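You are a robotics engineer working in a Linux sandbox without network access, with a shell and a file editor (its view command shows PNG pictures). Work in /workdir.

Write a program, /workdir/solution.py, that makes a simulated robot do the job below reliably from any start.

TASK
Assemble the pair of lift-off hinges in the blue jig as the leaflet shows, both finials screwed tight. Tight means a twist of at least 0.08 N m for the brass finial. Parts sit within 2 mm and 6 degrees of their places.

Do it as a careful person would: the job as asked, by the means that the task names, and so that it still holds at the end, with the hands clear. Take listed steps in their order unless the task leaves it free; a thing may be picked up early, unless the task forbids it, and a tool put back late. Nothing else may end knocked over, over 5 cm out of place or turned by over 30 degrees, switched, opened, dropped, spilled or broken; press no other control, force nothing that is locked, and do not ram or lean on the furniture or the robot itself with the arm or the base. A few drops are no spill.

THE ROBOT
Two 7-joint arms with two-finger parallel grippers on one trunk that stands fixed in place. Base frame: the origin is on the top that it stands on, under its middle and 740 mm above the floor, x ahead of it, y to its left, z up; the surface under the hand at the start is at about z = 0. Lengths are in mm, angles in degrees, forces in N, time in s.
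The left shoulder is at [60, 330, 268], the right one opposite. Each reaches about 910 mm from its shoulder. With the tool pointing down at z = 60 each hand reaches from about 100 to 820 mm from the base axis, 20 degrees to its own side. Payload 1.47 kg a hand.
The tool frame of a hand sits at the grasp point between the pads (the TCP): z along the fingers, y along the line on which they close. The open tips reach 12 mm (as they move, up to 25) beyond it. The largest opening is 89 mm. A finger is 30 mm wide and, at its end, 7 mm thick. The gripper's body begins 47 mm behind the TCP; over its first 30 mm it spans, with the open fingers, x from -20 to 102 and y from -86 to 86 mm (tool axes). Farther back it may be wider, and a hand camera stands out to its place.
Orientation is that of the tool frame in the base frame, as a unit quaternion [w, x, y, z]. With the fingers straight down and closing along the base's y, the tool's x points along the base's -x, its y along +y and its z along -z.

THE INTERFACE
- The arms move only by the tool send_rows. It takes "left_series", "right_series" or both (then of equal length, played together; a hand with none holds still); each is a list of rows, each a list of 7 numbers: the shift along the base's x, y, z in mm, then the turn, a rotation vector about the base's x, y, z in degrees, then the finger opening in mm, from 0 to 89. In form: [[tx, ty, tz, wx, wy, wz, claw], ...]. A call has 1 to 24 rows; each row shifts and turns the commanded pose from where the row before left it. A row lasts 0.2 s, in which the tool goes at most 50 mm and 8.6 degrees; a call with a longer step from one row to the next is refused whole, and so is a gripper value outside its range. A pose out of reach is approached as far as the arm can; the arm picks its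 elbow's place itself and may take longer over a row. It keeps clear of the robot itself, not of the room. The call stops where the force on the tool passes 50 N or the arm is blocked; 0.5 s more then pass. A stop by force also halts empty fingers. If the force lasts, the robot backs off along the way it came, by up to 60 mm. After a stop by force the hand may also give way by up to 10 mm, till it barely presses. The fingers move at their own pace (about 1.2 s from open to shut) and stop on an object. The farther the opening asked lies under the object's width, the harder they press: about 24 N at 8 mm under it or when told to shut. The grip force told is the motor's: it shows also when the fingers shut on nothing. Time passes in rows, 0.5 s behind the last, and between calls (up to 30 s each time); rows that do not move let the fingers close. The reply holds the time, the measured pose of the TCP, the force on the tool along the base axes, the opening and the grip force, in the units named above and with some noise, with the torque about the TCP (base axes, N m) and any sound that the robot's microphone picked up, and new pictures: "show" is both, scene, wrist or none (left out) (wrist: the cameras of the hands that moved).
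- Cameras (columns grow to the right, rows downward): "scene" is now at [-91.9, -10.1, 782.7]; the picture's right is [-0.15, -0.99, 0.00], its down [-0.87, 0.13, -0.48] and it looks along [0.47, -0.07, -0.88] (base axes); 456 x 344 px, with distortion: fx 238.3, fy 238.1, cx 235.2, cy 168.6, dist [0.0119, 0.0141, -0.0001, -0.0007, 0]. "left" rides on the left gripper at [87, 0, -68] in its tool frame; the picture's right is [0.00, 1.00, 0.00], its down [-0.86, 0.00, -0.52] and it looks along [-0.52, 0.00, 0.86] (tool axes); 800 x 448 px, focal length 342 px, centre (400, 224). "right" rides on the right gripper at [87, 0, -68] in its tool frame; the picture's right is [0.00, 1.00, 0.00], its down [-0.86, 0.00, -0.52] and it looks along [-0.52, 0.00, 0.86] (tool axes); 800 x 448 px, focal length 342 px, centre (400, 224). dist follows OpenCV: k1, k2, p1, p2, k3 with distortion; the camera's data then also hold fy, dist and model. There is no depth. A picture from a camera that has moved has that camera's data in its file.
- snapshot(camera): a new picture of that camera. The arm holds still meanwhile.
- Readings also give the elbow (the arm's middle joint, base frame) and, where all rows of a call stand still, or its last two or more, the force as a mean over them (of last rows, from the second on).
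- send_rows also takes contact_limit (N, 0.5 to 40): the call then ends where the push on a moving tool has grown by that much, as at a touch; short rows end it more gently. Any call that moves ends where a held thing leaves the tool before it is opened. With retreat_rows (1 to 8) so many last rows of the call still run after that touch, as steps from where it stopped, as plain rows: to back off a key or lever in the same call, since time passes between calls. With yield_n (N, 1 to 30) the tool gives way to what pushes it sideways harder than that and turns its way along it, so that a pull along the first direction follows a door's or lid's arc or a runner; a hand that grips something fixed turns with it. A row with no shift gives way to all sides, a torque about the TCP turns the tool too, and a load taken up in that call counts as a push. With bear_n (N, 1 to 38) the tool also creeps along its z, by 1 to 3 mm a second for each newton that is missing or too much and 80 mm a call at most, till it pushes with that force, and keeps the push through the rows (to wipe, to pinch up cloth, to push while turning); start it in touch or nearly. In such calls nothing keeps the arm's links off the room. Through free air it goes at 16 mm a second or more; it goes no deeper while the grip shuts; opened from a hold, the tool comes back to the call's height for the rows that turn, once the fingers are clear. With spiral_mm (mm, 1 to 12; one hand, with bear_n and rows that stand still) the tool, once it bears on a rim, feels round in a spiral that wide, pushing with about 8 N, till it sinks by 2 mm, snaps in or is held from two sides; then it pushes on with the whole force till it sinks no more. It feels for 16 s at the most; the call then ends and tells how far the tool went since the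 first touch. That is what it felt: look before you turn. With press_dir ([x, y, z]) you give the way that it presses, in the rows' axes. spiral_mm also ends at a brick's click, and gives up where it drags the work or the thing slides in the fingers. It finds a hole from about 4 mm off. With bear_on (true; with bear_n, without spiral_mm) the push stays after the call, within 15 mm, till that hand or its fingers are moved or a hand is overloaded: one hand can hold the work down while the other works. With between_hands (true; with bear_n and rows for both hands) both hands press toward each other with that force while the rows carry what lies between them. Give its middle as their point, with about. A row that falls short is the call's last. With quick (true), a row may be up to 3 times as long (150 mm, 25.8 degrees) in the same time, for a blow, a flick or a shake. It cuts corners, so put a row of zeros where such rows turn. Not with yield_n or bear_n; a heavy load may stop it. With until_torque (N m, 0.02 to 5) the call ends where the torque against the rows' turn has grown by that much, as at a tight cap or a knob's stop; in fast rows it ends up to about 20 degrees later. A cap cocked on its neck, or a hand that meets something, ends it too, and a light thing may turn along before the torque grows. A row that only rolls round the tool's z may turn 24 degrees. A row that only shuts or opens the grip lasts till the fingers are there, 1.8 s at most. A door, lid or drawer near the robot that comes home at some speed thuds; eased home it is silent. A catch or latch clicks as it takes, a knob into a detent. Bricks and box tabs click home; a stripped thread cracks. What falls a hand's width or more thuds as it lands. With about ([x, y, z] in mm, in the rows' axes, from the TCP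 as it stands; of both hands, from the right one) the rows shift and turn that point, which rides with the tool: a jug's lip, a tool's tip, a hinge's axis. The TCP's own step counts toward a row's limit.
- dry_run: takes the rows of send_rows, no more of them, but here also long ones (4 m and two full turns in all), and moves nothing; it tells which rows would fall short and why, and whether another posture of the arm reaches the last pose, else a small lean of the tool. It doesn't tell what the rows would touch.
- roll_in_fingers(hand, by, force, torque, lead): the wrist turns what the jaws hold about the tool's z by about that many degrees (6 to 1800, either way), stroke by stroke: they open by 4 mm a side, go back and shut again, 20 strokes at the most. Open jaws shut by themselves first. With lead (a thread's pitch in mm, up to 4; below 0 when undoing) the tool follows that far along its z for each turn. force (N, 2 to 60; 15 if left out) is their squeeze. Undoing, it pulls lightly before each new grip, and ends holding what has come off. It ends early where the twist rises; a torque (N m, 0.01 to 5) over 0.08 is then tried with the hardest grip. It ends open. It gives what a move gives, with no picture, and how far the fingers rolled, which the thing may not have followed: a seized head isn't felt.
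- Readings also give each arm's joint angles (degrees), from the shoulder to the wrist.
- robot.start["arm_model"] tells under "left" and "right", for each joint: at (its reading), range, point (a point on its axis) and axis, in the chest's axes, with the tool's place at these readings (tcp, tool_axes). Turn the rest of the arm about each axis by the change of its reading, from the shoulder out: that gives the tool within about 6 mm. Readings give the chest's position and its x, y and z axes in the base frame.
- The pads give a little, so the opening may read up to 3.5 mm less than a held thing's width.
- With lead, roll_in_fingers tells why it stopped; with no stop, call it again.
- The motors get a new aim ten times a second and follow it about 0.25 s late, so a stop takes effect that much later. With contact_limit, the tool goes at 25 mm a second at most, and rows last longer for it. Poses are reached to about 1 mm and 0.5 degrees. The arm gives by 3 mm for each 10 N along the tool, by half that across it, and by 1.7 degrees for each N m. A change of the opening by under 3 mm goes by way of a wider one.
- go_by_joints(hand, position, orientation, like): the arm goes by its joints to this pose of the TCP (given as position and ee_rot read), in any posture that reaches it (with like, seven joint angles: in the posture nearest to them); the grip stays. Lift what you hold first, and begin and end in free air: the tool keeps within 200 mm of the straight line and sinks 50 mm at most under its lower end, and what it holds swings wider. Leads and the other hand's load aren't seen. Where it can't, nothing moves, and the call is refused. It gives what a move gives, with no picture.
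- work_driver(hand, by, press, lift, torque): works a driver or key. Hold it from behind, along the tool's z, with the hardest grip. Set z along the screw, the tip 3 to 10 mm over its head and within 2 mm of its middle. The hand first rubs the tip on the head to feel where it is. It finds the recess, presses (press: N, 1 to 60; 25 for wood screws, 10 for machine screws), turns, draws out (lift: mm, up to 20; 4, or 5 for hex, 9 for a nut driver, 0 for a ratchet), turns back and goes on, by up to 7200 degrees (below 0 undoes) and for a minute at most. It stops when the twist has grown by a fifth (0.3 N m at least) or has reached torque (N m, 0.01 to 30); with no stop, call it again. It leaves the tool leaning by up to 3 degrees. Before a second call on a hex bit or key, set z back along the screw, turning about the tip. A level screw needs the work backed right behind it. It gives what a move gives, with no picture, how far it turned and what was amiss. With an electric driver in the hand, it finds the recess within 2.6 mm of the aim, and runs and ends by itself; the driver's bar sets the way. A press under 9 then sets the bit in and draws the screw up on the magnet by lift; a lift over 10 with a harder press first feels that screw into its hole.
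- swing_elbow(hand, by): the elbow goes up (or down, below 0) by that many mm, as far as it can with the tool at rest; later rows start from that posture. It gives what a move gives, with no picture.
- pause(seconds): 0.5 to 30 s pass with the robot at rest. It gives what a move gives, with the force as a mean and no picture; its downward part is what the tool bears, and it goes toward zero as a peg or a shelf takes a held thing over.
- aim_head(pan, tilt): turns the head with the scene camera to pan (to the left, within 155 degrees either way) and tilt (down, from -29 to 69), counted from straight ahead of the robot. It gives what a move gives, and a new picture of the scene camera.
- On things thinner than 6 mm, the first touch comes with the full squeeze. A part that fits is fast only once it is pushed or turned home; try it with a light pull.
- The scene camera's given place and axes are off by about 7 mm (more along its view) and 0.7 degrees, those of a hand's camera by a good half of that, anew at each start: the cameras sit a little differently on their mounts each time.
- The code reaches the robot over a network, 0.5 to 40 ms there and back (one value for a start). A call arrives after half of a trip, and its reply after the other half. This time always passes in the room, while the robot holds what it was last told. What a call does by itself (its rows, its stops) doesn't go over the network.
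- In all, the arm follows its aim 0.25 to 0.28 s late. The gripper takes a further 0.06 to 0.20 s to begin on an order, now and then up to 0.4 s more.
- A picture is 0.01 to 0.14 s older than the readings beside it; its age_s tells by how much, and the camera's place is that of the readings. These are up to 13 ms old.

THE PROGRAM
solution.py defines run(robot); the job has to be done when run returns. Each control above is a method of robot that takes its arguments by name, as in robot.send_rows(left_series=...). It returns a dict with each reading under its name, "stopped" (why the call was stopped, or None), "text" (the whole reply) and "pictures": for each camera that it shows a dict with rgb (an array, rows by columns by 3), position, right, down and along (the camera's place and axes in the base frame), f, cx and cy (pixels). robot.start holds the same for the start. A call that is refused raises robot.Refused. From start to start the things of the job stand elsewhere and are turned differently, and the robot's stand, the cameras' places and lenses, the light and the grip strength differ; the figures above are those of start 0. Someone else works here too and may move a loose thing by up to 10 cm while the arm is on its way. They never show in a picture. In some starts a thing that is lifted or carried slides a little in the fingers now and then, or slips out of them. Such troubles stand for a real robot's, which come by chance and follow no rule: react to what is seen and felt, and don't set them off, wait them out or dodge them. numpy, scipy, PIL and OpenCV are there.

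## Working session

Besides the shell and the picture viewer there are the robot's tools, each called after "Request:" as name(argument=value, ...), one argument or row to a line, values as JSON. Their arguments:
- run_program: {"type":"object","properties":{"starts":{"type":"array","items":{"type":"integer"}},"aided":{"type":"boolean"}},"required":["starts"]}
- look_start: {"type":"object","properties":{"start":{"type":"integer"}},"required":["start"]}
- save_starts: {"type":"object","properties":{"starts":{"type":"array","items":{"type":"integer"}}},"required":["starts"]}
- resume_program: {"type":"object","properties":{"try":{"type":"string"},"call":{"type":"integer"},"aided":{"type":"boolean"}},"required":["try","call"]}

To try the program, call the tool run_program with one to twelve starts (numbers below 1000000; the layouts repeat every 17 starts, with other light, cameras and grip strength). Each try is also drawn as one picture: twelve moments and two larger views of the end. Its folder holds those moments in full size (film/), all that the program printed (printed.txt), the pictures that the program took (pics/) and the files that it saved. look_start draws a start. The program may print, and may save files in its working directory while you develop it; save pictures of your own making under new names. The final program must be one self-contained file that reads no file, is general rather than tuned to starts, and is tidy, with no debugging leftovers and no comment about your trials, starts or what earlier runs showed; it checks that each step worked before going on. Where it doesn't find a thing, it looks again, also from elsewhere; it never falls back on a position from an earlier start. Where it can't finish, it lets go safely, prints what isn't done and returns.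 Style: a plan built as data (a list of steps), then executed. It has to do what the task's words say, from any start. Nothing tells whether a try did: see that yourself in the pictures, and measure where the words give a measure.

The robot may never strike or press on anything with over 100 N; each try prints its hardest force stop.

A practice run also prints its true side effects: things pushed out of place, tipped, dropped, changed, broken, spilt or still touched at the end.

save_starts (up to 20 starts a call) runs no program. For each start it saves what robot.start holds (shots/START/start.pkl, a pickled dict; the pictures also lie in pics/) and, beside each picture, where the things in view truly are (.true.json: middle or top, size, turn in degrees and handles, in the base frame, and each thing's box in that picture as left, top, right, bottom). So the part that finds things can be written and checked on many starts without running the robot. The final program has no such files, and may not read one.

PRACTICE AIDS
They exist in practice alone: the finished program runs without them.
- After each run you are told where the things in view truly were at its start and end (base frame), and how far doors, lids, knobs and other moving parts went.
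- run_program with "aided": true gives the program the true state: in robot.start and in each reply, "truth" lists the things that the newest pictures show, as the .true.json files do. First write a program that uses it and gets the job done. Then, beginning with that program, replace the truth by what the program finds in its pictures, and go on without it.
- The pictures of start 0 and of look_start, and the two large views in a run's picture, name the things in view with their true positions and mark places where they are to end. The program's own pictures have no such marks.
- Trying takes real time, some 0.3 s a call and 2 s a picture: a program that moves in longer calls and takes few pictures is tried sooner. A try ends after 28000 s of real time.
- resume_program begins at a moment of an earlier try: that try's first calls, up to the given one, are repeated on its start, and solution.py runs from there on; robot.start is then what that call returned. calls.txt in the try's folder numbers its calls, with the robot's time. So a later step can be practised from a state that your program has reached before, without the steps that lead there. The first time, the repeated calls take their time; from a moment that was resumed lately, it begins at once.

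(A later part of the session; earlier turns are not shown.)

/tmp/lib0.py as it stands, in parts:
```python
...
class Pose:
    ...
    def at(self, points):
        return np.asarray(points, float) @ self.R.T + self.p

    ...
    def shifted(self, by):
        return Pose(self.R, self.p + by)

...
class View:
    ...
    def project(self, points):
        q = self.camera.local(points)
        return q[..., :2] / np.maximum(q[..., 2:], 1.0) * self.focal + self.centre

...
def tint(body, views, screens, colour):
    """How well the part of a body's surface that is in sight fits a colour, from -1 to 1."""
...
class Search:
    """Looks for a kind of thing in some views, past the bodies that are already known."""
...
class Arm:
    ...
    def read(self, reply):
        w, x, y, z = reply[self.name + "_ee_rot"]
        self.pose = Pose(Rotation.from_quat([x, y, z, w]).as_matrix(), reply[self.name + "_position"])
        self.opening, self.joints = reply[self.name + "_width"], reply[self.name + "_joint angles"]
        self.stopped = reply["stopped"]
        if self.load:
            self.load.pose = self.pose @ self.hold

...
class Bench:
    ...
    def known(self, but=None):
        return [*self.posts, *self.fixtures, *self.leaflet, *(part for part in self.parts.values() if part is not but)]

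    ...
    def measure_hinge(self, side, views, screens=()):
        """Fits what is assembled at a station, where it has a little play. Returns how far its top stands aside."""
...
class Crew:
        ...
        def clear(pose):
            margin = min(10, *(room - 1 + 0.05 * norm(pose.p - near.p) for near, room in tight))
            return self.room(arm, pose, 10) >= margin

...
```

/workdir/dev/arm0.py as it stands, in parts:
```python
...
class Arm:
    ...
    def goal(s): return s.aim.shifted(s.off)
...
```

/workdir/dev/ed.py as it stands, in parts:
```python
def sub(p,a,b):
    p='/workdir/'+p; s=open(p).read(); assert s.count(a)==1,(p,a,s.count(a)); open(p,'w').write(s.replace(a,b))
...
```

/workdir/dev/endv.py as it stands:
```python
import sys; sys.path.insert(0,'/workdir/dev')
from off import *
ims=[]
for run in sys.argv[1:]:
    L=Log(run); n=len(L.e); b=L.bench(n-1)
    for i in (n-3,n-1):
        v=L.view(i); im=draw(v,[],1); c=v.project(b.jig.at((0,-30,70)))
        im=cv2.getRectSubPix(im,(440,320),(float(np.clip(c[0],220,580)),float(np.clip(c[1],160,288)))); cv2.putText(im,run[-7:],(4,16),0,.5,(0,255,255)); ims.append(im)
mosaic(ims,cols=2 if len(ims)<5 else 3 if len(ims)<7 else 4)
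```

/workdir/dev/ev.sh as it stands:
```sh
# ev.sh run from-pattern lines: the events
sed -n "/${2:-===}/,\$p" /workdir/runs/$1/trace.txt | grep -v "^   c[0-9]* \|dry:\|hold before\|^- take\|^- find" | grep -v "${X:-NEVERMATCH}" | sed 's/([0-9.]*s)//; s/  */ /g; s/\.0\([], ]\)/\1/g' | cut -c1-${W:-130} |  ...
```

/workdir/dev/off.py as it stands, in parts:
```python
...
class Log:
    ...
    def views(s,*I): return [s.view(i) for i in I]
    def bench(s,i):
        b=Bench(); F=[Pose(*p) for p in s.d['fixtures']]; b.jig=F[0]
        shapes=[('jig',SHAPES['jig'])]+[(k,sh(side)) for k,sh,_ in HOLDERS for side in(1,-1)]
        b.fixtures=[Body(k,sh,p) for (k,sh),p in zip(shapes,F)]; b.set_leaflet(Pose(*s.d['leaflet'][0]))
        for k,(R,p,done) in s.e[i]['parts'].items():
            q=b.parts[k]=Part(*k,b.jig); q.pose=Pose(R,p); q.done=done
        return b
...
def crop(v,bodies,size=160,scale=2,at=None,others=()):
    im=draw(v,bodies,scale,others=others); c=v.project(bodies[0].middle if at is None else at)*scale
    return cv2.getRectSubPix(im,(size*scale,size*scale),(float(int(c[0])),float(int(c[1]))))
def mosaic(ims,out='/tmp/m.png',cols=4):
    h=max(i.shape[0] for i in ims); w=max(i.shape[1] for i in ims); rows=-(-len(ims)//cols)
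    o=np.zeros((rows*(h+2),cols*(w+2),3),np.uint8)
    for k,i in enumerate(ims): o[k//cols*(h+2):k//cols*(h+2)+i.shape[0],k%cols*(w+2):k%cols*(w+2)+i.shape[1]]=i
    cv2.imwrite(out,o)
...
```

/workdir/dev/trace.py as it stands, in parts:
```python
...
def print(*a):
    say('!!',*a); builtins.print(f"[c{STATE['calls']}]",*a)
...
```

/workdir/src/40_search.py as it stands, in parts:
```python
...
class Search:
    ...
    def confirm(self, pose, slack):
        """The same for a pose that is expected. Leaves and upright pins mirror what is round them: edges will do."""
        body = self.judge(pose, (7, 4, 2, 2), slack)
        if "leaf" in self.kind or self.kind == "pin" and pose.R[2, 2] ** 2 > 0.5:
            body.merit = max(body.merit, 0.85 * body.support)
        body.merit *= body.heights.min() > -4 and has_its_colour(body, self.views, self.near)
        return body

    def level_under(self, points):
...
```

Request:
run_program(
  starts=[92,93,94,95,96,97,98,99,100,101,102,103],
)

```text
start 92: the program ran to its end; ended at 885 s after 488 calls; force stops 0; side effects: none; picture: runs/039_start92/film.png
truly, at the start (base frame, mm): frame leaf middle [350.0, 319.0, 58.0], turned 90.0 degrees; door leaf middle [397.0, 212.0, 9.0], turned -154.0 degrees; frame leaf middle [350.0, -159.0, 58.0], turned -90.0 degrees; door leaf middle [234.0, -273.0, 5.0], turned 83.0 degrees; brass finial middle [382.0, 471.0, 13.0], turned -127.0 degrees; leaflet middle [531.0, 178.0, 133.0], turned -81.0 degrees; grooved roller middle [310.0, 610.0, 9.0], turned -90.0 degrees; black bridge plate middle [400.0, 670.0, 21.0], turned -90.0 degrees; grooved roller middle [310.0, 680.0, 9.0], turned -90.0 degrees; grooved roller middle [242.0, 645.0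, 9.0], turned -90.0 degrees
truly, at the end (base frame, mm): frame leaf middle [330.0, 167.0, 60.0], turned 90.0 degrees; door leaf middle [330.0, 130.0, 60.0], turned -90.0 degrees; frame leaf middle [330.0, -7.0, 60.0], turned -90.0 degrees; brass bearing ring middle [330.0, 14.0, 60.0], turned 137.0 degrees; door leaf middle [330.0, 30.0, 60.0], turned 90.0 degrees; brass finial middle [330.0, 14.0, 118.0], turned 152.0 degrees; grooved roller middle [310.0, 610.0, 9.0], turned -90.0 degrees; grooved roller middle [242.0, 645.0, 9.0], turned -90.0 degrees; grooved roller middle [310.0, 680.0, 9.0], turned -90.0 degrees; black bridge plate middle [400.0, 670.0, 21.0], turned -90.0 degrees; guide pillar middle [185.0, -620.0, 54.0], turned -90.0 degrees; grooved roller middle [242.0, 715.0, 9.0], turned -90.0 degrees; grooved roller middle [310.0, 750.0, 9.0], turned -90.0 degrees; hole punch middle [135.0, -620.0, 29.0], turned -90.0 degrees; guide pillar middle [185.0, -680.0, 54.0], turned -90.0 degrees; black thumb screw middle [83.0, -635.0, 28.0], turned -90.0 degrees
calls 488 pictures 101 real 967 cpu 117

start 93: the program ran to its end; ended at 1022 s after 552 calls; force stops 0; side effects: none; picture: runs/039_start93/film.png
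truly, at the start (base frame, mm): frame leaf middle [350.0, 169.0, 58.0], turned 90.0 degrees; steel pivot pin middle [245.0, 125.0, 46.0], turned -90.0 degrees; door leaf middle [168.0, 94.0, 5.0], turned 142.0 degrees; frame leaf middle [350.0, -309.0, 58.0], turned -90.0 degrees; steel pivot pin middle [245.0, -265.0, 46.0], turned -90.0 degrees; door leaf middle [433.0, -415.0, 5.0], turned -25.0 degrees; brass finial middle [443.0, 287.0, 13.0], turned -77.0 degrees; brass finial middle [444.0, -338.0, 8.0], turned 113.0 degrees; leaflet middle [535.0, -105.0, 133.0], turned -95.0 degrees; grooved roller middle [310.0, 460.0, 9.0], turned -90.0 degrees
truly, at the end (base frame, mm): frame leaf middle [330.0, 17.0, 60.0], turned 90.0 degrees; brass bearing ring middle [330.0, -4.0, 60.0], turned -158.0 degrees; door leaf middle [330.0, -19.0, 60.0], turned -89.0 degrees; frame leaf middle [330.0, -157.0, 60.0], turned -89.0 degrees; door leaf middle [330.0, -120.0, 60.0], turned 91.0 degrees; brass finial middle [330.0, -3.0, 118.0], turned -72.0 degrees; brass finial middle [330.0, -136.0, 118.0], turned 81.0 degrees; grooved roller middle [310.0, 460.0, 9.0], turned -90.0 degrees; grooved roller middle [242.0, 495.0, 9.0], turned -90.0 degrees; grooved roller middle [310.0, 530.0, 9.0], turned -90.0 degrees; black bridge plate middle [400.0, 520.0, 21.0], turned -90.0 degrees; grooved roller middle [242.0, 565.0, 9.0], turned -90.0 degrees; grooved roller middle [310.0, 600.0, 9.0], turned -90.0 degrees; guide pillar middle [185.0, -770.0, 54.0], turned -90.0 degrees; hole punch middle [135.0, -770.0, 29.0], turned -90.0 degrees; guide pillar middle [185.0, -830.0, 54.0], turned -90.0 degrees
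[c345] seat: the left door leaf is not in its place
calls 552 pictures 112 real 1221 cpu 235

start 94: the program ran to its end; ended at 832 s after 458 calls; force stops 0; side effects: none; picture: runs/039_start94/film.png
truly, at the start (base frame, mm): frame leaf middle [350.0, 219.0, 58.0], turned 90.0 degrees; door leaf middle [269.0, 81.0, 9.0], turned 24.0 degrees; frame leaf middle [350.0, -259.0, 58.0], turned -90.0 degrees; door leaf middle [393.0, -59.0, 9.0], turned 45.0 degrees; brass finial middle [339.0, -417.0, 13.0], turned 50.0 degrees; leaflet middle [595.0, -96.0, 133.0], turned -91.0 degrees; grooved roller middle [310.0, 510.0, 9.0], turned -90.0 degrees
truly, at the end (base frame, mm): frame leaf middle [330.0, 67.0, 60.0], turned 91.0 degrees; brass bearing ring middle [330.0, 47.0, 60.0], turned -149.0 degrees; door leaf middle [330.0, 31.0, 60.0], turned -89.0 degrees; frame leaf middle [330.0, -107.0, 60.0], turned -90.0 degrees; brass bearing ring middle [330.0, -86.0, 60.0], turned 166.0 degrees; door leaf middle [330.0, -71.0, 60.0], turned 91.0 degrees; brass finial middle [330.0, 47.0, 118.0], turned -43.0 degrees; brass finial middle [330.0, -87.0, 118.0], turned 35.0 degrees; grooved roller middle [310.0, 510.0, 9.0], turned -90.0 degrees; grooved roller middle [242.0, 545.0, 9.0], turned -90.0 degrees; grooved roller middle [310.0, 580.0, 9.0], turned -90.0 degrees; black bridge plate middle [400.0, 570.0, 21.0], turned -90.0 degrees; grooved roller middle [242.0, 615.0, 9.0], turned -90.0 degrees; guide pillar middle [185.0, -720.0, 54.0], turned -90.0 degrees; grooved roller middle [310.0, 650.0, 9.0], turned -90.0 degrees; hole punch middle [135.0, -720.0, 29.0], turned -90.0 degrees
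calls 458 pictures 95 real 959 cpu 123

start 95: the program ran to its end; ended at 1333 s after 842 calls; force stops 0; side effects: none; picture: runs/039_start95/film.png
truly, at the start (base frame, mm): frame leaf middle [300.0, 269.0, 58.0], turned 90.0 degrees; door leaf middle [109.0, 138.0, 5.0], turned -6.0 degrees; frame leaf middle [300.0, -209.0, 58.0], turned -90.0 degrees; door leaf middle [216.0, 15.0, 5.0], turned 170.0 degrees; leaflet middle [536.0, 94.0, 133.0], turned -90.0 degrees; grooved roller middle [260.0, 560.0, 9.0], turned -90.0 degrees
truly, at the end (base frame, mm): frame leaf middle [280.0, 117.0, 60.0], turned 90.0 degrees; brass bearing ring middle [280.0, 96.0, 60.0], turned -14.0 degrees; door leaf middle [280.0, 80.0, 60.0], turned -90.0 degrees; frame leaf middle [280.0, -57.0, 60.0], turned -90.0 degrees; brass bearing ring middle [280.0, -37.0, 60.0], turned 22.0 degrees; door leaf middle [280.0, -21.0, 60.0], turned 91.0 degrees; brass finial middle [279.0, 96.0, 118.0], turned 128.0 degrees; brass finial middle [280.0, -37.0, 118.0], turned 158.0 degrees; grooved roller middle [260.0, 560.0, 9.0], turned -90.0 degrees; black bridge plate middle [350.0, 620.0, 21.0], turned -90.0 degrees; grooved roller middle [192.0, 595.0, 9.0], turned -90.0 degrees; grooved roller middle [260.0, 630.0, 9.0], turned -90.0 degrees; grooved roller middle [192.0, 665.0, 9.0], turned -90.0 degrees; grooved roller middle [260.0, 700.0, 9.0], turned -90.0 degrees; guide pillar middle [135.0, -670.0, 54.0], turned -90.0 degrees; hole punch middle [85.0, -670.0, 29.0], turned -90.0 degrees
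[c88] make_room: the fingers did not shut on the right door leaf as they should
[c248] seat: the right ring has slipped out of the right hand
[c470] seat: the right ring is nowhere to be seen
calls 842 pictures 195 real 1171 cpu 148

start 96: the program ran to its end; ended at 785 s after 486 calls; force stops 0; side effects: none; picture: runs/039_start96/film.png
truly, at the start (base frame, mm): frame leaf middle [350.0, 69.0, 58.0], turned 90.0 degrees; door leaf middle [419.0, 8.0, 7.0], turned -156.0 degrees; frame leaf middle [350.0, -409.0, 58.0], turned -90.0 degrees; steel pivot pin middle [245.0, -365.0, 46.0], turned -90.0 degrees; brass bearing ring middle [249.0, -412.0, 27.0], turned -93.0 degrees; door leaf middle [81.0, -449.0, 5.0], turned 67.0 degrees; brass finial middle [164.0, 158.0, 13.0], turned 28.0 degrees; brass finial middle [249.0, -282.0, 13.0], turned 149.0 degrees; guide pillar middle [185.0, -870.0, 54.0], turned -90.0 degrees; hole punch middle [135.0, -870.0, 29.0], turned -90.0 degrees; black thumb screw middle [83.0, -885.0, 28.0], turned -90.0 degrees; guide pillar middle [185.0, -930.0, 54.0], turned -90.0 degrees; hole punch middle [135.0, -920.0, 29.0], turned -90.0 degrees; hole punch middle [135.0, -970.0, 29.0], turned -90.0 degrees; leaflet middle [573.0, -288.0, 133.0], turned -93.0 degrees
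truly, at the end (base frame, mm): frame leaf middle [330.0, -83.0, 60.0], turned 90.0 degrees; brass bearing ring middle [330.0, -103.0, 60.0], turned -140.0 degrees; door leaf middle [330.0, -119.0, 60.0], turned -90.0 degrees; frame leaf middle [330.0, -257.0, 60.0], turned -90.0 degrees; steel pivot pin middle [330.0, -236.0, 60.0], turned -60.0 degrees; brass bearing ring middle [330.0, -237.0, 60.0], turned -98.0 degrees; door leaf middle [330.0, -221.0, 60.0], turned 91.0 degrees; brass finial middle [330.0, -237.0, 118.0], turned -14.0 degrees; grooved roller middle [310.0, 360.0, 9.0], turned -90.0 degrees; grooved roller middle [310.0, 430.0, 9.0], turned -90.0 degrees; grooved roller middle [242.0, 465.0, 9.0], turned -90.0 degrees; black bridge plate middle [400.0, 420.0, 21.0], turned -90.0 degrees; grooved roller middle [310.0, 500.0, 9.0], turned -90.0 degrees; brass thumb nut middle [225.0, 640.0, 9.0], turned -90.0 degrees; leaflet middle [573.0, -288.0, 133.0], turned -93.0 degrees; guide pillar middle [185.0, -870.0, 54.0], turned -90.0 degrees
[c190] seat: the right ring has slipped out of the right hand
[c357] seat: no arm finds a way there
calls 486 pictures 92 real 826 cpu 73

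start 97: the program ran to its end; ended at 732 s after 410 calls; force stops 0; side effects: none; picture: runs/039_start97/film.png
truly, at the start (base frame, mm): frame leaf middle [300.0, 269.0, 58.0], turned 90.0 degrees; door leaf middle [177.0, 164.0, 5.0], turned -127.0 degrees; frame leaf middle [300.0, -209.0, 58.0], turned -90.0 degrees; door leaf middle [373.0, -298.0, 7.0], turned -146.0 degrees; leaflet middle [524.0, 87.0, 133.0], turned -83.0 degrees; black bridge plate middle [350.0, 620.0, 21.0], turned -90.0 degrees
truly, at the end (base frame, mm): frame leaf middle [280.0, 117.0, 60.0], turned 90.0 degrees; brass bearing ring middle [280.0, 97.0, 60.0], turned -166.0 degrees; door leaf middle [280.0, 81.0, 60.0], turned -89.0 degrees; frame leaf middle [280.0, -57.0, 60.0], turned -90.0 degrees; brass bearing ring middle [280.0, -36.0, 60.0], turned 7.0 degrees; door leaf middle [280.0, -21.0, 60.0], turned 91.0 degrees; brass finial middle [280.0, 97.0, 118.0], turned -163.0 degrees; brass finial middle [280.0, -37.0, 118.0], turned -165.0 degrees; grooved roller middle [260.0, 560.0, 9.0], turned -90.0 degrees; black bridge plate middle [350.0, 620.0, 21.0], turned -90.0 degrees; grooved roller middle [192.0, 595.0, 9.0], turned -90.0 degrees; grooved roller middle [260.0, 630.0, 9.0], turned -90.0 degrees; grooved roller middle [192.0, 665.0, 9.0], turned -90.0 degrees; grooved roller middle [260.0, 700.0, 9.0], turned -90.0 degrees; guide pillar middle [135.0, -670.0, 54.0], turned -90.0 degrees; hole punch middle [85.0, -670.0, 29.0], turned -90.0 degrees
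calls 410 pictures 87 real 803 cpu 75

start 98: the program ran to its end; ended at 1089 s after 616 calls; force stops 0; side effects: none; picture: runs/039_start98/film.png
truly, at the start (base frame, mm): frame leaf middle [350.0, 219.0, 58.0], turned 90.0 degrees; steel pivot pin middle [245.0, 175.0, 46.0], turned -90.0 degrees; door leaf middle [179.0, 159.0, 5.0], turned -168.0 degrees; frame leaf middle [350.0, -259.0, 58.0], turned -90.0 degrees; steel pivot pin middle [245.0, -215.0, 46.0], turned -90.0 degrees; door leaf middle [284.0, -172.0, 10.0], turned -111.0 degrees; brass finial middle [417.0, 135.0, 13.0], turned -82.0 degrees; brass finial middle [414.0, -256.0, 13.0], turned -50.0 degrees; leaflet middle [577.0, 55.0, 133.0], turned -96.0 degrees
truly, at the end (base frame, mm): frame leaf middle [330.0, 67.0, 60.0], turned 90.0 degrees; brass bearing ring middle [330.0, 47.0, 60.0], turned -156.0 degrees; door leaf middle [330.0, 31.0, 60.0], turned -89.0 degrees; frame leaf middle [330.0, -106.0, 60.0], turned -90.0 degrees; brass bearing ring middle [330.0, -86.0, 60.0], turned 18.0 degrees; door leaf middle [330.0, -70.0, 60.0], turned 91.0 degrees; brass finial middle [330.0, 47.0, 118.0], turned 69.0 degrees; brass finial middle [330.0, -86.0, 118.0], turned -146.0 degrees; grooved roller middle [310.0, 510.0, 9.0], turned -90.0 degrees; grooved roller middle [242.0, 545.0, 9.0], turned -90.0 degrees; grooved roller middle [310.0, 580.0, 9.0], turned -90.0 degrees; black bridge plate middle [400.0, 570.0, 21.0], turned -90.0 degrees; grooved roller middle [242.0, 615.0, 9.0], turned -90.0 degrees; guide pillar middle [185.0, -720.0, 54.0], turned -90.0 degrees; grooved roller middle [310.0, 650.0, 9.0], turned -90.0 degrees; hole punch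 middle [135.0, -720.0, 29.0], turned -90.0 degrees
[c121] make_room: the right door leaf has slipped out of the right hand
[c145] make_room: the fingers did not shut on the right door leaf as they should
[c331] seat: the right pin has slid in the right hand
[c420] seat: the left door leaf has slipped out of the left hand
calls 616 pictures 135 real 1218 cpu 229

start 99: the program ran to its end; ended at 765 s after 442 calls; force stops 0; side effects: none; picture: runs/039_start99/film.png
truly, at the start (base frame, mm): frame leaf middle [300.0, 169.0, 58.0], turned 90.0 degrees; steel pivot pin middle [195.0, 125.0, 46.0], turned -90.0 degrees; door leaf middle [360.0, 171.0, 5.0], turned 6.0 degrees; frame leaf middle [300.0, -309.0, 58.0], turned -90.0 degrees; steel pivot pin middle [195.0, -265.0, 46.0], turned -90.0 degrees; door leaf middle [354.0, -468.0, 9.0], turned -131.0 degrees; brass finial middle [247.0, -91.0, 23.0], turned 115.0 degrees; leaflet middle [481.0, -165.0, 133.0], turned -94.0 degrees
truly, at the end (base frame, mm): frame leaf middle [280.0, 17.0, 60.0], turned 90.0 degrees; brass bearing ring middle [280.0, -4.0, 60.0], turned 167.0 degrees; door leaf middle [280.0, -20.0, 60.0], turned -90.0 degrees; frame leaf middle [280.0, -157.0, 60.0], turned -90.0 degrees; steel pivot pin middle [280.0, -137.0, 60.0], turned -14.0 degrees; brass bearing ring middle [280.0, -137.0, 60.0], turned 34.0 degrees; door leaf middle [280.0, -121.0, 60.0], turned 91.0 degrees; brass finial middle [280.0, -137.0, 118.0], turned -110.0 degrees; brass finial middle [279.0, -4.0, 118.0], turned 152.0 degrees; grooved roller middle [260.0, 460.0, 9.0], turned -90.0 degrees; black bridge plate middle [350.0, 520.0, 21.0], turned -90.0 degrees;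 grooved roller middle [260.0, 530.0, 9.0], turned -90.0 degrees; grooved roller middle [192.0, 565.0, 9.0], turned -90.0 degrees; grooved roller middle [260.0, 600.0, 9.0], turned -90.0 degrees; guide pillar middle [135.0, -770.0, 54.0], turned -90.0 degrees; hole punch middle [85.0, -770.0, 29.0], turned -90.0 degrees
calls 442 pictures 94 real 791 cpu 75

start 100: the program ran to its end; ended at 1080 s after 656 calls; force stops 0; side effects: none; picture: runs/039_start100/film.png
truly, at the start (base frame, mm): frame leaf middle [350.0, 269.0, 58.0], turned 90.0 degrees; door leaf middle [453.0, 381.0, 5.0], turned -110.0 degrees; frame leaf middle [350.0, -209.0, 58.0], turned -90.0 degrees; door leaf middle [215.0, -323.0, 5.0], turned -52.0 degrees; brass finial middle [440.0, 131.0, 13.0], turned -67.0 degrees; leaflet middle [595.0, 1.0, 133.0], turned -92.0 degrees; grooved roller middle [310.0, 560.0, 9.0], turned -90.0 degrees; black bridge plate middle [400.0, 620.0, 21.0], turned -90.0 degrees
truly, at the end (base frame, mm): frame leaf middle [330.0, 117.0, 60.0], turned 90.0 degrees; brass bearing ring middle [330.0, 96.0, 60.0], turned -162.0 degrees; door leaf middle [330.0, 80.0, 60.0], turned -91.0 degrees; frame leaf middle [330.0, -57.0, 60.0], turned -91.0 degrees; brass bearing ring middle [330.0, -36.0, 60.0], turned 27.0 degrees; door leaf middle [330.0, -20.0, 60.0], turned 91.0 degrees; brass finial middle [330.0, 96.0, 118.0], turned 82.0 degrees; brass finial middle [330.0, -36.0, 118.0], turned -24.0 degrees; grooved roller middle [310.0, 560.0, 9.0], turned -90.0 degrees; grooved roller middle [242.0, 595.0, 9.0], turned -90.0 degrees; grooved roller middle [310.0, 630.0, 9.0], turned -90.0 degrees; black bridge plate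 middle [400.0, 620.0, 21.0], turned -90.0 degrees; grooved roller middle [242.0, 665.0, 9.0], turned -90.0 degrees; guide pillar middle [185.0, -670.0, 54.0], turned -90.0 degrees; grooved roller middle [310.0, 700.0, 9.0], turned -90.0 degrees; hole punch middle [135.0, -670.0, 29.0], turned -90.0 degrees
[c264] seat: no arm finds a way there
[c285] seat: no arm finds a way there
[c471] screw: the right finial is not where it was
calls 656 pictures 126 real 1122 cpu 176

start 101: the program ran to its end; ended at 757 s after 449 calls; force stops 0; side effects: none; picture: runs/039_start101/film.png
truly, at the start (base frame, mm): frame leaf middle [350.0, 219.0, 58.0], turned 90.0 degrees; brass bearing ring middle [253.0, 204.0, 27.0], turned -83.0 degrees; door leaf middle [438.0, 327.0, 5.0], turned 118.0 degrees; frame leaf middle [350.0, -259.0, 58.0], turned -90.0 degrees; door leaf middle [366.0, -411.0, 9.0], turned 111.0 degrees; brass finial middle [243.0, 326.0, 13.0], turned 165.0 degrees; brass finial middle [387.0, -284.0, 13.0], turned 10.0 degrees; leaflet middle [568.0, -121.0, 133.0], turned -91.0 degrees
truly, at the end (base frame, mm): frame leaf middle [330.0, 67.0, 60.0], turned 91.0 degrees; brass bearing ring middle [330.0, 47.0, 60.0], turned -162.0 degrees; door leaf middle [330.0, 31.0, 60.0], turned -89.0 degrees; frame leaf middle [330.0, -107.0, 60.0], turned -90.0 degrees; brass bearing ring middle [330.0, -86.0, 60.0], turned -56.0 degrees; door leaf middle [330.0, -71.0, 60.0], turned 91.0 degrees; brass finial middle [330.0, 47.0, 118.0], turned -74.0 degrees; brass finial middle [330.0, -87.0, 118.0], turned -78.0 degrees; grooved roller middle [310.0, 510.0, 9.0], turned -90.0 degrees; grooved roller middle [242.0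, 545.0, 9.0], turned -90.0 degrees; grooved roller middle [310.0, 580.0, 9.0], turned -90.0 degrees; black bridge plate middle [400.0, 570.0, 21.0], turned -90.0 degrees; grooved roller middle [242.0, 615.0, 9.0], turned -90.0 degrees; guide pillar middle [185.0, -720.0, 54.0], turned -90.0 degrees; grooved roller middle [310.0, 650.0, 9.0], turned -90.0 degrees; hole punch middle [135.0, -720.0, 29.0], turned -90.0 degrees
calls 449 pictures 87 real 826 cpu 73

start 102: the program ran to its end; ended at 1028 s after 611 calls; force stops 0; side effects: none; picture: runs/039_start102/film.png
truly, at the start (base frame, mm): frame leaf middle [350.0, 169.0, 58.0], turned 90.0 degrees; steel pivot pin middle [245.0, 125.0, 46.0], turned -90.0 degrees; door leaf middle [271.0, 269.0, 7.0], turned 69.0 degrees; frame leaf middle [350.0, -309.0, 58.0], turned -90.0 degrees; steel pivot pin middle [245.0, -265.0, 46.0], turned -90.0 degrees; door leaf middle [373.0, -471.0, 5.0], turned -67.0 degrees; brass finial middle [408.0, 295.0, 13.0], turned -129.0 degrees; brass finial middle [446.0, -269.0, 13.0], turned 63.0 degrees; leaflet middle [590.0, -154.0, 133.0], turned -95.0 degrees; grooved roller middle [310.0, 460.0, 9.0], turned -90.0 degrees; black bridge plate middle [400.0, 520.0, 21.0], turned -90.0 degrees
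truly, at the end (base frame, mm): frame leaf middle [330.0, 17.0, 60.0], turned 90.0 degrees; brass bearing ring middle [330.0, -4.0, 60.0], turned -158.0 degrees; door leaf middle [330.0, -20.0, 60.0], turned -89.0 degrees; frame leaf middle [330.0, -157.0, 60.0], turned -90.0 degrees; brass bearing ring middle [330.0, -137.0, 60.0], turned -75.0 degrees; door leaf middle [330.0, -121.0, 60.0], turned 90.0 degrees; brass finial middle [330.0, -4.0, 118.0], turned -23.0 degrees; brass finial middle [330.0, -137.0, 118.0], turned -118.0 degrees; grooved roller middle [310.0, 460.0, 9.0], turned -90.0 degrees; grooved roller middle [242.0, 495.0, 9.0], turned -90.0 degrees; grooved roller middle [310.0, 530.0, 9.0], turned -90.0 degrees; black bridge plate middle [400.0, 520.0, 21.0], turned -90.0 degrees; grooved roller middle [242.0, 565.0, 9.0], turned -90.0 degrees; grooved roller middle [310.0, 600.0, 9.0], turned -90.0 degrees; guide pillar middle [185.0, -770.0, 54.0], turned -90.0 degrees; hole punch middle [135.0, -770.0, 29.0], turned -90.0 degrees
[c420] seat: the right ring is nowhere to be seen
calls 611 pictures 147 real 1002 cpu 96

start 103: the program ran to its end; ended at 998 s after 566 calls; force stops 0; side effects: none; picture: runs/039_start103/film.png
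truly, at the start (base frame, mm): frame leaf middle [300.0, 219.0, 58.0], turned 90.0 degrees; door leaf middle [368.0, 160.0, 5.0], turned 28.0 degrees; frame leaf middle [300.0, -259.0, 58.0], turned -90.0 degrees; door leaf middle [364.0, -393.0, 8.0], turned 58.0 degrees; brass finial middle [385.0, -366.0, 13.0], turned -16.0 degrees; leaflet middle [545.0, -12.0, 133.0], turned -85.0 degrees; grooved roller middle [260.0, 510.0, 9.0], turned -90.0 degrees; black bridge plate middle [350.0, 570.0, 21.0], turned -90.0 degrees
truly, at the end (base frame, mm): frame leaf middle [280.0, 67.0, 60.0], turned 90.0 degrees; brass bearing ring middle [280.0, 46.0, 60.0], turned 30.0 degrees; door leaf middle [280.0, 30.0, 60.0], turned -89.0 degrees; frame leaf middle [280.0, -107.0, 60.0], turned -90.0 degrees; brass bearing ring middle [280.0, -86.0, 60.0], turned 19.0 degrees; door leaf middle [280.0, -70.0, 60.0], turned 91.0 degrees; brass finial middle [279.0, 46.0, 118.0], turned 46.0 degrees; brass finial middle [280.0, -86.0, 118.0], turned 149.0 degrees; grooved roller middle [260.0, 510.0, 9.0], turned -90.0 degrees; black bridge plate middle [350.0, 570.0, 21.0], turned -90.0 degrees; grooved roller middle [260.0, 580.0, 9.0], turned -90.0 degrees; grooved roller middle [192.0, 615.0, 9.0], turned -90.0 degrees; grooved roller middle [260.0, 650.0, 9.0], turned -90.0 degrees; guide pillar middle [135.0, -720.0, 54.0], turned -90.0 degrees; hole punch middle [85.0, -720.0, 29.0], turned -90.0 degrees; guide pillar middle [135.0, -780.0, 54.0], turned -90.0 degrees
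[c157] seat: the left frame leaf does not enter
calls 566 pictures 114 real 1163 cpu 180
```

```bash
cd /workdir; python3 dev/endv.py 039_start92 039_start96; X="spot\|judge\|unw" sh dev/ev.sh 039_start102 "seat \['right ring'\] #0" 32; echo; X="spot\|judge\|unw" sh dev/ev.sh 039_start95 "right ring has slipped" 24
```

```text
=== seat ['right ring'] #0 c178 real 414
 approach right use 0 cost 0.3 open 33 stroke None room 3.2 
 clasp right use 0 cost 0.30 hold [ 6.9 0. 27.8] r[ 0. -168. 0.]
 hold after [ 6.3 -0. 27.3] r[ -0. -168.1 -0. ] [41] sup 0.81 mid [ 247.3 -302.4 26.9] tilt 0.2 
- carry_to_station
 hinge aside [ 0.4 0.7 -0. ] [0.67, 0.57] 
 drift ring 42 41 1.11
- side view
 side view 43 from [ 47. 267. 113.] 
 hold after [ 4.9 0.3 28.7] r[ 0.3 -165.2 0.5] [44, 43] sup 0.74 mid [ 330.1 -137.7 131.1] tilt 3 
 hinge aside [ 0.5 0.9 -0. ] [0.68, 0.62] 
 drift ring 45 44 0.14
 short -0.8 off [ 0.4 -2.3 -0.8] 
 hinge aside [0.4 0.7 0. ] [0.64, 0.68] 
 hinge aside [0.5 0.2 0. ] [0.65, 0.63] 
 recognise False ring mid [ 330. -135.3 60.9] tilt 0 az 11 
!! seat: the right ring is nowhere to be seen
=== seat ['right ring'] #1 c420 real 669
 hinge aside [ 0.5 0.1 -0. ] [0.64, 0.62] 
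 recognise True ring mid [ 330.1 -136.5 59.9] tilt 0 az 143 
=== seat ['left door leaf'] #0 c429 real 682
 approach left use 1 cost 0.5 open 44 stroke None room 6.5 
 clasp left use 1 cost 0.50 hold [-32.9 24.2 20.2] r[-70.7 68.4 -70.9]
- hand_over
 hold after [-33.7 24.1 20.1] r[-71.9 68.5 -71. ] [108, 109] sup 0.73 mid [347.7 -0.5 225.2] tilt 44.6 
 hold after [-33.6 24.1 19.7] r[-71.8 68.3 -71.1] [110, 111, 109] sup 0.68 mid [347.8 -0. 225.2] tilt 45 
 clasp right use 0 cost 0.00 hold [26. 0. 96.5] r[ 0. -180. 0.]
 hold after [25.7 -0.2 96.7] r[ -0.2 179.4 0.1] [112, 113] sup 0.70 mid [348. -0.5 225.2] tilt 45 
- carry_to_station
 hinge aside [ 0.1 -0.3 -0. ] [0.68, 0.7, 0.55] 
 drift door leaf 114 112 0.24
 hold after [26.3 -0.2 96.7] r[ -0.2 179.4 0.1] [114] sup 0.71 mid [331.1 -19.5 123.4] tilt 0.3 

!! seat: the right ring has slipped out of the right hand
=== seat ['right ring'] #1 c248 real 474
 hinge aside [0.3 0.1 0. ] [0.66, 0.62] 
 recognise False ring mid [280.1 -36.4 10. ] tilt 0.2 az -1 
 hinge aside [0.5 0.3 0. ] [0.64, 0.48] 
 recognise False ring mid [278.6 -35.4 94.3] tilt 31.7 az -2 
!! seat: the right ring is nowhere to be seen
=== seat ['right ring'] #2 c470 real 712
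 recognise False ring mid [280.1 -36.4 10. ] tilt 0.2 az -1 
 recognise True door leaf mid [108.5 138. 5.3] tilt 90 az -97 
 recognise True door leaf mid [209. 18.3 5.6] tilt 89.9 az -101 
 recognise True finial mid [129.3 -72.2 12.7] tilt 0.1 az 133 
 recognise True finial mid [ 304.9 -359.3 8.4] tilt 90 az -45 
 hinge aside [0.5 0.1 0. ] [0.62, 0.59] 
 recognise False ring mid [280.1 -36.4 10. ] tilt 0.2 az -1 
 hinge aside [0.2 0.3 0. ] [0.67, 0.59] 
 recognise True ring mid [278.6 -36.4 96.9] tilt 38.5 az -180 
 approach right use 0 cost 0.3 open 33 stroke None room 8 
 clasp right use 0 cost 0.30 hold [-6.9 0. 27.8] r[ -0. 168. -0.]
 hold after [-7.7 0. 27.1] r[ 0. 165.3 0. ] [142] sup 0.77 mid [279. -36.7 96.9] tilt 39.3 
- carry_to_station
 hinge aside [0.3 0.2 0. ] [0.67, 0.74] 
 drift ring 143 142 0.59
 hold after [-7.8 -0. 27.1] r[ -0. 165.3 0. ] [143] sup 0.73 mid [279.8 -37.3 131.2] tilt 0.2 
```

View /tmp/m.png

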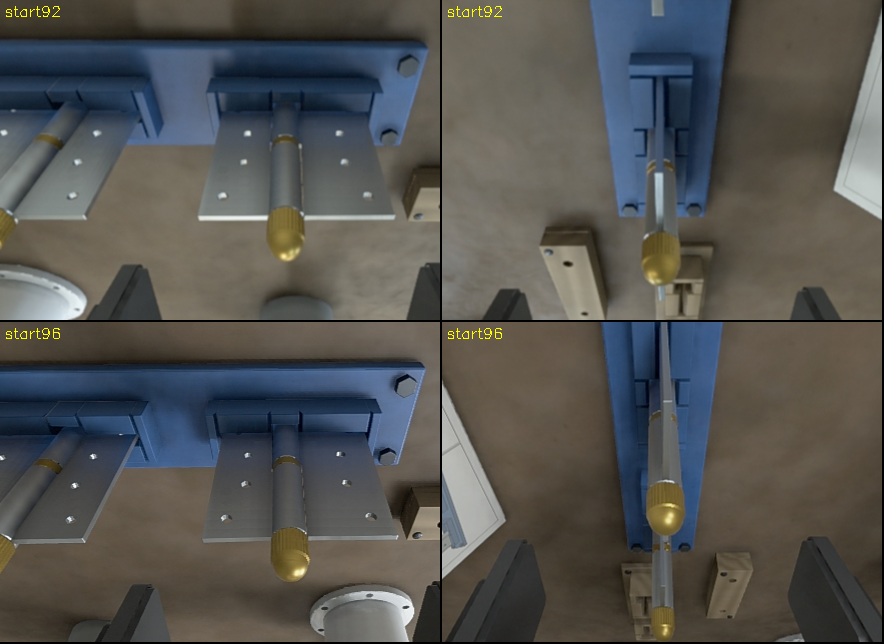

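```bash
cd /workdir && sed -n "/short -0.8 off \[ 0.4 -2.3/,/=== seat \['left door/p" runs/039_start102/trace.txt | grep "judge\|spot\|recog\|find" | sed 's/  */ /g' | cut -c1-150 | awk 'NR<12 || /recog/ {print} {a[NR]=$0} END{for(i=NR-7;i<NR;i++) print "   ",a[i]}'; echo; sed -n "/right ring has slipped/,/nowhere to be seen/p" runs/039_start95/trace.txt | grep "judge\|spot\|recog\|find" | sed 's/  */ /g' | cut -c1-150 | grep -v "merit 0.[01]" | head -20
```

```text
 judge [46] ring mid [ 330. -135.3 60.9] tilt 0.0 az 11 sup 0.67 merit 0.40 moved [-0.1 -0. 0.9]
- find right ring
 judge [47, 49, 48] ring mid [ 330.1 -135.4 61.2] tilt 0.1 az -167 sup 0.60 merit 0.35 moved [ 0.1 -0.1 0.3]
 judge [47, 49, 48] ring mid [ 329.9 -136.4 59.8] tilt 0.0 az 60 sup 0.70 merit 0.41 moved [-0.4 -0.7 -0.2]
 judge [47, 49, 48] ring mid [ 330.2 -135.3 62. ] tilt 0.0 az -168 sup 0.58 merit 0.34 moved [-0.1 0.5 -2. ]
 judge [47, 49, 48] ring mid [ 330.1 -135.4 67.2] tilt 0.0 az 26 sup 0.48 merit 0.25 moved [-0.2 0.4 -0.8]
 judge [47, 49, 48] ring mid [ 330.1 -135.3 71. ] tilt 0.0 az 120 sup 0.40 merit 0.21 moved [-0.2 0.5 -1. ]
 judge [47, 49, 48] ring mid [ 330.1 -135.4 75.6] tilt 0.0 az -96 sup 0.31 merit 0.16 moved [-0.2 0.4 -0.4]
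 recognise False ring mid [ 330. -135.3 60.9] tilt 0.0 az 11 (2.7s)
 judge [58, 57, 61, 56, 60] ring mid [ 244.7 -310. 27. ] tilt 0.0 az 7 sup 0.02 merit 0.01 moved [-0. -0. 0.]
 judge [100, 99, 103, 98, 101] ring mid [ 244.9 -309.8 27. ] tilt 0.0 az 2 sup 0.02 merit 0.01 moved [ 0.2 0.1 -0. ]
 recognise True ring mid [ 330.1 -136.5 59.9] tilt 0.0 az 143 (2.5s)
    - find right ring
     judge [104, 106, 105] ring mid [ 330.2 -135.6 61. ] tilt 0.0 az -162 sup 0.63 merit 0.39 moved [ 0.1 -0.3 0.1]
     judge [104, 106, 105] ring mid [ 330.1 -136.5 59.9] tilt 0.0 az 143 sup 0.68 merit 0.47 moved [-0.3 -0.6 -0.1]
     judge [104, 106, 105] ring mid [ 330.3 -135.6 65. ] tilt 0.0 az -74 sup 0.52 merit 0.28 moved [-0. 0.4 1. ]
     judge [104, 106, 105] ring mid [ 330.2 -135.4 66.6] tilt 0.0 az 40 sup 0.48 merit 0.26 moved [-0.1 0.5 -1.4]
     judge [104, 106, 105] ring mid [ 330.2 -135.3 70.8] tilt 0.0 az 75 sup 0.40 merit 0.21 moved [-0.1 0.6 -1.2]
     judge [104, 106, 105] ring mid [ 330.1 -135.4 75.3] tilt 0.0 az -106 sup 0.31 merit 0.16 moved [-0.2 0.5 -0.7]

- find right ring
 judge [53, 52, 51] ring mid [279.9 -36.4 10.1] tilt 0.2 az -1 sup 0.43 merit 0.32 moved [-0.2 0. 0.1]
 judge [51, 53, 52] ring mid [280.3 -36.3 59.2] tilt 0.0 az -88 sup 0.40 merit 0.21 moved [ 0.2 0.2 -0.8]
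 spot [273. -40. 91.] [51, 53, 52] ring mid [274.7 -40.3 90.6] tilt 105.9 az 18 sup 0.42 merit 0.40
 recognise False ring mid [280.1 -36.4 10. ] tilt 0.2 az -1 (5.7s)
 spot [296. -56. 71.] [68, 66, 67] ring mid [290.3 -55. 70.4] tilt 141.4 az -54 sup 0.25 merit 0.24
 spot [278. -30. 87.] [103, 97, 106, 100, 105] ring mid [278.6 -35.4 94.3] tilt 31.7 az -2 sup 0.59 merit 0.46
 judge [109, 110, 108] ring mid [278.8 -36.2 94.5] tilt 31.7 az -2 sup 0.36 merit 0.31 moved [ 0.2 -0.7 0.2]
 judge [109, 110, 108] ring mid [280.6 -36.1 60. ] tilt 0.0 az 9 sup 0.56 merit 0.31 moved [0.4 0.2 0. ]
 judge [109, 110, 108] ring mid [280.7 -36. 60.8] tilt 0.0 az 38 sup 0.52 merit 0.29 moved [ 0.4 0.3 -3.2]
 spot [277. -40. 89.] [110, 109, 108] ring mid [275. -37.9 89.1] tilt 80.5 az 9 sup 0.48 merit 0.36
 recognise False ring mid [278.6 -35.4 94.3] tilt 31.7 az -2 (3.7s)
```

```bash
cd /workdir && export OMP_NUM_THREADS=1 OPENBLAS_NUM_THREADS=1 && for k in ring pin "frame leaf" "door leaf"; do echo "$k: $(for r in runs/03[1-9]*; do grep -A3 '^ *short' $r/trace.txt | grep "judge.*\] $k mid" | head -2 | sed 's/.*sup \([0-9.]*\) merit \([0-9.]*\).*/\2(\1)/'; done | sort | head -14 | tr '\n' ' ')"; done; cat > /tmp/t2.py <<'E'
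import sys; sys.path.insert(0,'/workdir/dev')
from off import *
ims=[];ev=[]
for run,idx in (('039_start102',(46,47,48,49)),):
    L=Log(run); b=L.bench(idx[-1]); p=b.parts['ring',-1]; p.pose=p.goal.shifted((0.1,0,0))
    for v in L.views(*idx):
        ims.append(crop(v,[],70,4,at=p.middle))
        s=Search('ring',[v],b.known(p),p.middle); c=v.project(p.middle)
        m=cv2.getRectSubPix(((s.maps[0].astype(np.float32)+1)*127).astype(np.uint8),(70,70),(float(c[0]),float(c[1])))
        ev.append(cv2.cvtColor(cv2.resize(m,None,fx=4,fy=4,interpolation=cv2.INTER_NEAREST),cv2.COLOR_GRAY2BGR))
        print(round(tint(p,[v],b.known(p),'brass'),2))
mosaic(ims+ev,cols=4)
E
python3 /tmp/t2.py
```

```text
ring: 
pin: 
frame leaf: 
door leaf: 
0.18
0.06
0.23
0.16
```

View /tmp/m.png

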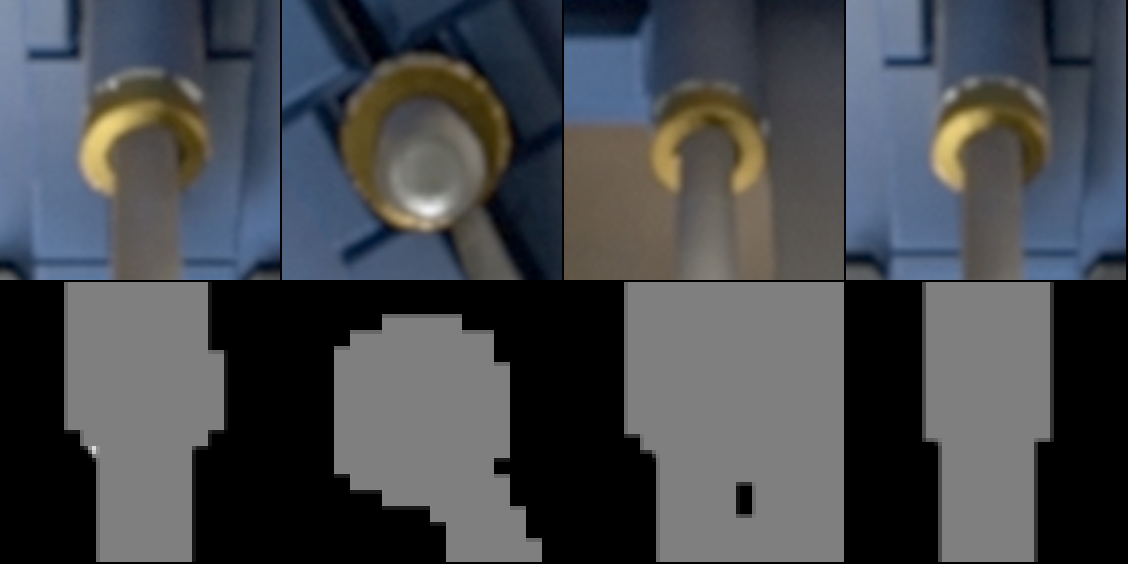

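```bash
cd /workdir && export OMP_NUM_THREADS=1 OPENBLAS_NUM_THREADS=1 && python3 - <<'E'
import sys; sys.path.insert(0,'/workdir/dev')
from ed import *
sub('src/40_search.py','''            body.merit = max(body.merit, 0.85 * body.support)
''','''            body.merit = max(body.merit, 0.85 * body.support)
        elif not self.mirrors:      # the known parts behind it do not count against it
            body.merit = max(body.merit, body.support * (3 + tint(body, self.views, self.near, "brass")) / 4)
''')
E
cat > /tmp/t5.py <<'E'
import sys,re; sys.path.insert(0,'/workdir/dev')
from off import *
out=collections.defaultdict(list)
for d in sorted(glob.glob('/workdir/runs/03[1689]_*'))[int(sys.argv[1])::2]:
    T=open(d+'/trace.txt').read().split('\n'); L=Log(os.path.basename(d)); key=None; armed=False
    for l in T:
        m=re.match(r"=== seat \['(left|right) (.*)'\]",l)
        if m: key=(m[2],1 if m[1]=='left' else -1); armed=False
        if l.startswith('=== screw'): break
        if re.match(r' *short',l): armed=True
        m=re.match(r' *judge \[(\d+)\] .* sup ([\d.]+) merit ([\d.]+)',l)
        if m and armed:
            armed=False; i=int(m[1]); b=L.bench(i); p=b.parts[key]; V=L.views(i)
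            goal=p.goal.shifted(b.measure_hinge(p.side,V,[p]))
            r=Search(p.kind,V,b.known(p),p.middle).confirm(goal,(0.3,0.3,3,0.1,0.1,1))
            out[key[0]].append((round(float(r.merit),2),float(m[3]),d[-11:].replace('_start',':')))
            if key[0]=='pin':   # the ring is absent here
                q=b.parts['ring',key[1]]; p.pose=r.pose
                r=Search('ring',V,b.known(q),q.goal.at(q.shape.middle)).confirm(q.goal.shifted(goal.p-p.goal.p),(0.3,0.3,3,0.1,0.1,1)); out['absent'].append((-round(float(r.merit),2),round(float(r.support),2),d[-11:].replace('_start',':')))
            L.cache.clear()
for k,v in out.items(): print(k,len(v),*sorted(v)[:5],'| old lowest',sorted(x[1] for x in v)[:4])
E
(python3 /tmp/t5.py 0 > /tmp/a0 2>&1 & python3 /tmp/t5.py 1 > /tmp/a1 2>&1; wait); cat /tmp/a0 /tmp/a1 | sed "s/, /,/g; s/'//g"; X="spot\|unw" sh dev/ev.sh 039_start93 "seat \['left door leaf'\] #0" 26 | tail -19
```

```text
frame leaf 42 (0.6,0.45,031:74) (0.62,0.62,39:102) (0.63,0.5,031:70) (0.63,0.55,036:84) (0.64,0.64,039:98) | old lowest [0.45,0.5,0.55,0.56]
pin 41 (0.51,0.49,039:92) (0.52,0.52,031:78) (0.54,0.56,031:72) (0.56,0.53,031:74) (0.56,0.53,036:84) | old lowest [0.34,0.34,0.35,0.36]
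absent 41 (-0.0,0.47,39:102) (-0.0,0.5,036:84) (-0.0,0.52,039:92) (-0.0,0.53,031:74) (-0.0,0.53,039:98) | old lowest [0.47,0.5,0.52,0.53]
ring 40 (0.52,0.45,39:100) (0.53,0.4,39:102) (0.57,0.46,031:74) (0.57,0.48,036:84) (0.58,0.45,031:70) | old lowest [0.4,0.43,0.45,0.45]
door leaf 40 (0.64,0.45,031:74) (0.65,0.65,39:102) (0.66,0.6,031:70) (0.68,0.61,031:72) (0.69,0.65,036:84) | old lowest [0.45,0.59,0.6,0.61]
frame leaf 42 (0.61,0.61,039:95) (0.62,0.53,036:89) (0.64,0.54,031:75) (0.64,0.64,038:75) (0.65,0.54,036:83) | old lowest [0.53,0.53,0.54,0.54]
pin 40 (0.5,0.3,39:101) (0.52,0.55,036:91) (0.54,0.54,038:75) (0.56,0.32,039:97) (0.56,0.56,031:75) | old lowest [0.3,0.32,0.33,0.34]
absent 40 (-0.0,0.49,031:71) (-0.0,0.49,039:95) (-0.0,0.53,031:75) (-0.0,0.55,036:89) (-0.0,0.56,031:79) | old lowest [0.49,0.49,0.53,0.55]
ring 43 (0.0,0.14,031:73) (0.0,0.45,031:73) (0.0,0.51,031:73) (0.0,0.53,031:73) (0.22,0.25,031:73) | old lowest [0.14,0.25,0.43,0.44]
door leaf 38 (0.4,0.38,039:93) (0.6,0.47,036:89) (0.64,0.57,036:91) (0.67,0.6,031:79) (0.69,0.7,038:78) | old lowest [0.38,0.47,0.57,0.6]
 clasp right use 0 cost 0.00 hold [26. 0. 96.5] r[ 0. 180. 0.]
 hold after [27.1 -0.3 97.4] r[ 0.6 -179.2 -0. ] [60, 61] sup 0.75 mid [350.6 -3.4 225.5] tilt 44.6 
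- carry_to_station
 hinge aside [ 1.4 0.6 -0. ] [0.83, 0.55, 0.71] 
 drift door leaf 62 60 0.24
 hold after [27.1 -0.2 97.4] r[ 0.7 -179.2 0.1] [62] sup 0.86 mid [329.8 -19.9 126.3] tilt 0.4 
 hinge aside [ 1.4 0.6 -0. ] [0.53, 0.56, 0.66] 
 drift door leaf 63 62 0.03
 short -0 off [ 0.9 -0.5 -0. ] 
 hinge aside [2.8 0.5 0. ] [0.49, 0, 0] 
 judge [64] door leaf mid [332.9 -19.6 59.5] tilt 0 az -59 sup 0.47 merit 0.38 moved [ 0.3 0. -0.5]
 hinge aside [2.8 0.5 0. ] [0.4, 0, 0.43] 
 judge [65, 67, 66] door leaf mid [331.2 -20.4 59.5] tilt 2.2 az 30 sup 0.43 merit 0.43 moved [-1.7 -0.8 0.1]
 judge [65, 67, 66] door leaf mid [331.2 -20.2 59.6] tilt 2.2 az 25 sup 0.43 merit 0.43 moved [-1.4 -0.6 -0.5]
 judge [65, 67, 66] door leaf mid [331. -20.7 63.1] tilt 1.7 az 39 sup 0.41 merit 0.40 moved [-1.6 -1.1 -0.9]
 judge [65, 67, 66] door leaf mid [330.6 -20.2 67. ] tilt 0.6 az -9 sup 0.47 merit 0.45 moved [-2. -0.6 -1. ]
 judge [65, 67, 66] door leaf mid [330.8 -20.5 71.5] tilt 0.6 az -15 sup 0.44 merit 0.42 moved [-1.8 -0.9 -0.5]
 judge [65, 67, 66] door leaf mid [331.5 -20.7 75.8] tilt 0.8 az 22 sup 0.35 merit 0.32 moved [-1.1 -1.1 -0.2]
 recognise True door leaf mid [330.6 -20.2 67. ] tilt 0.6 az -9 
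```

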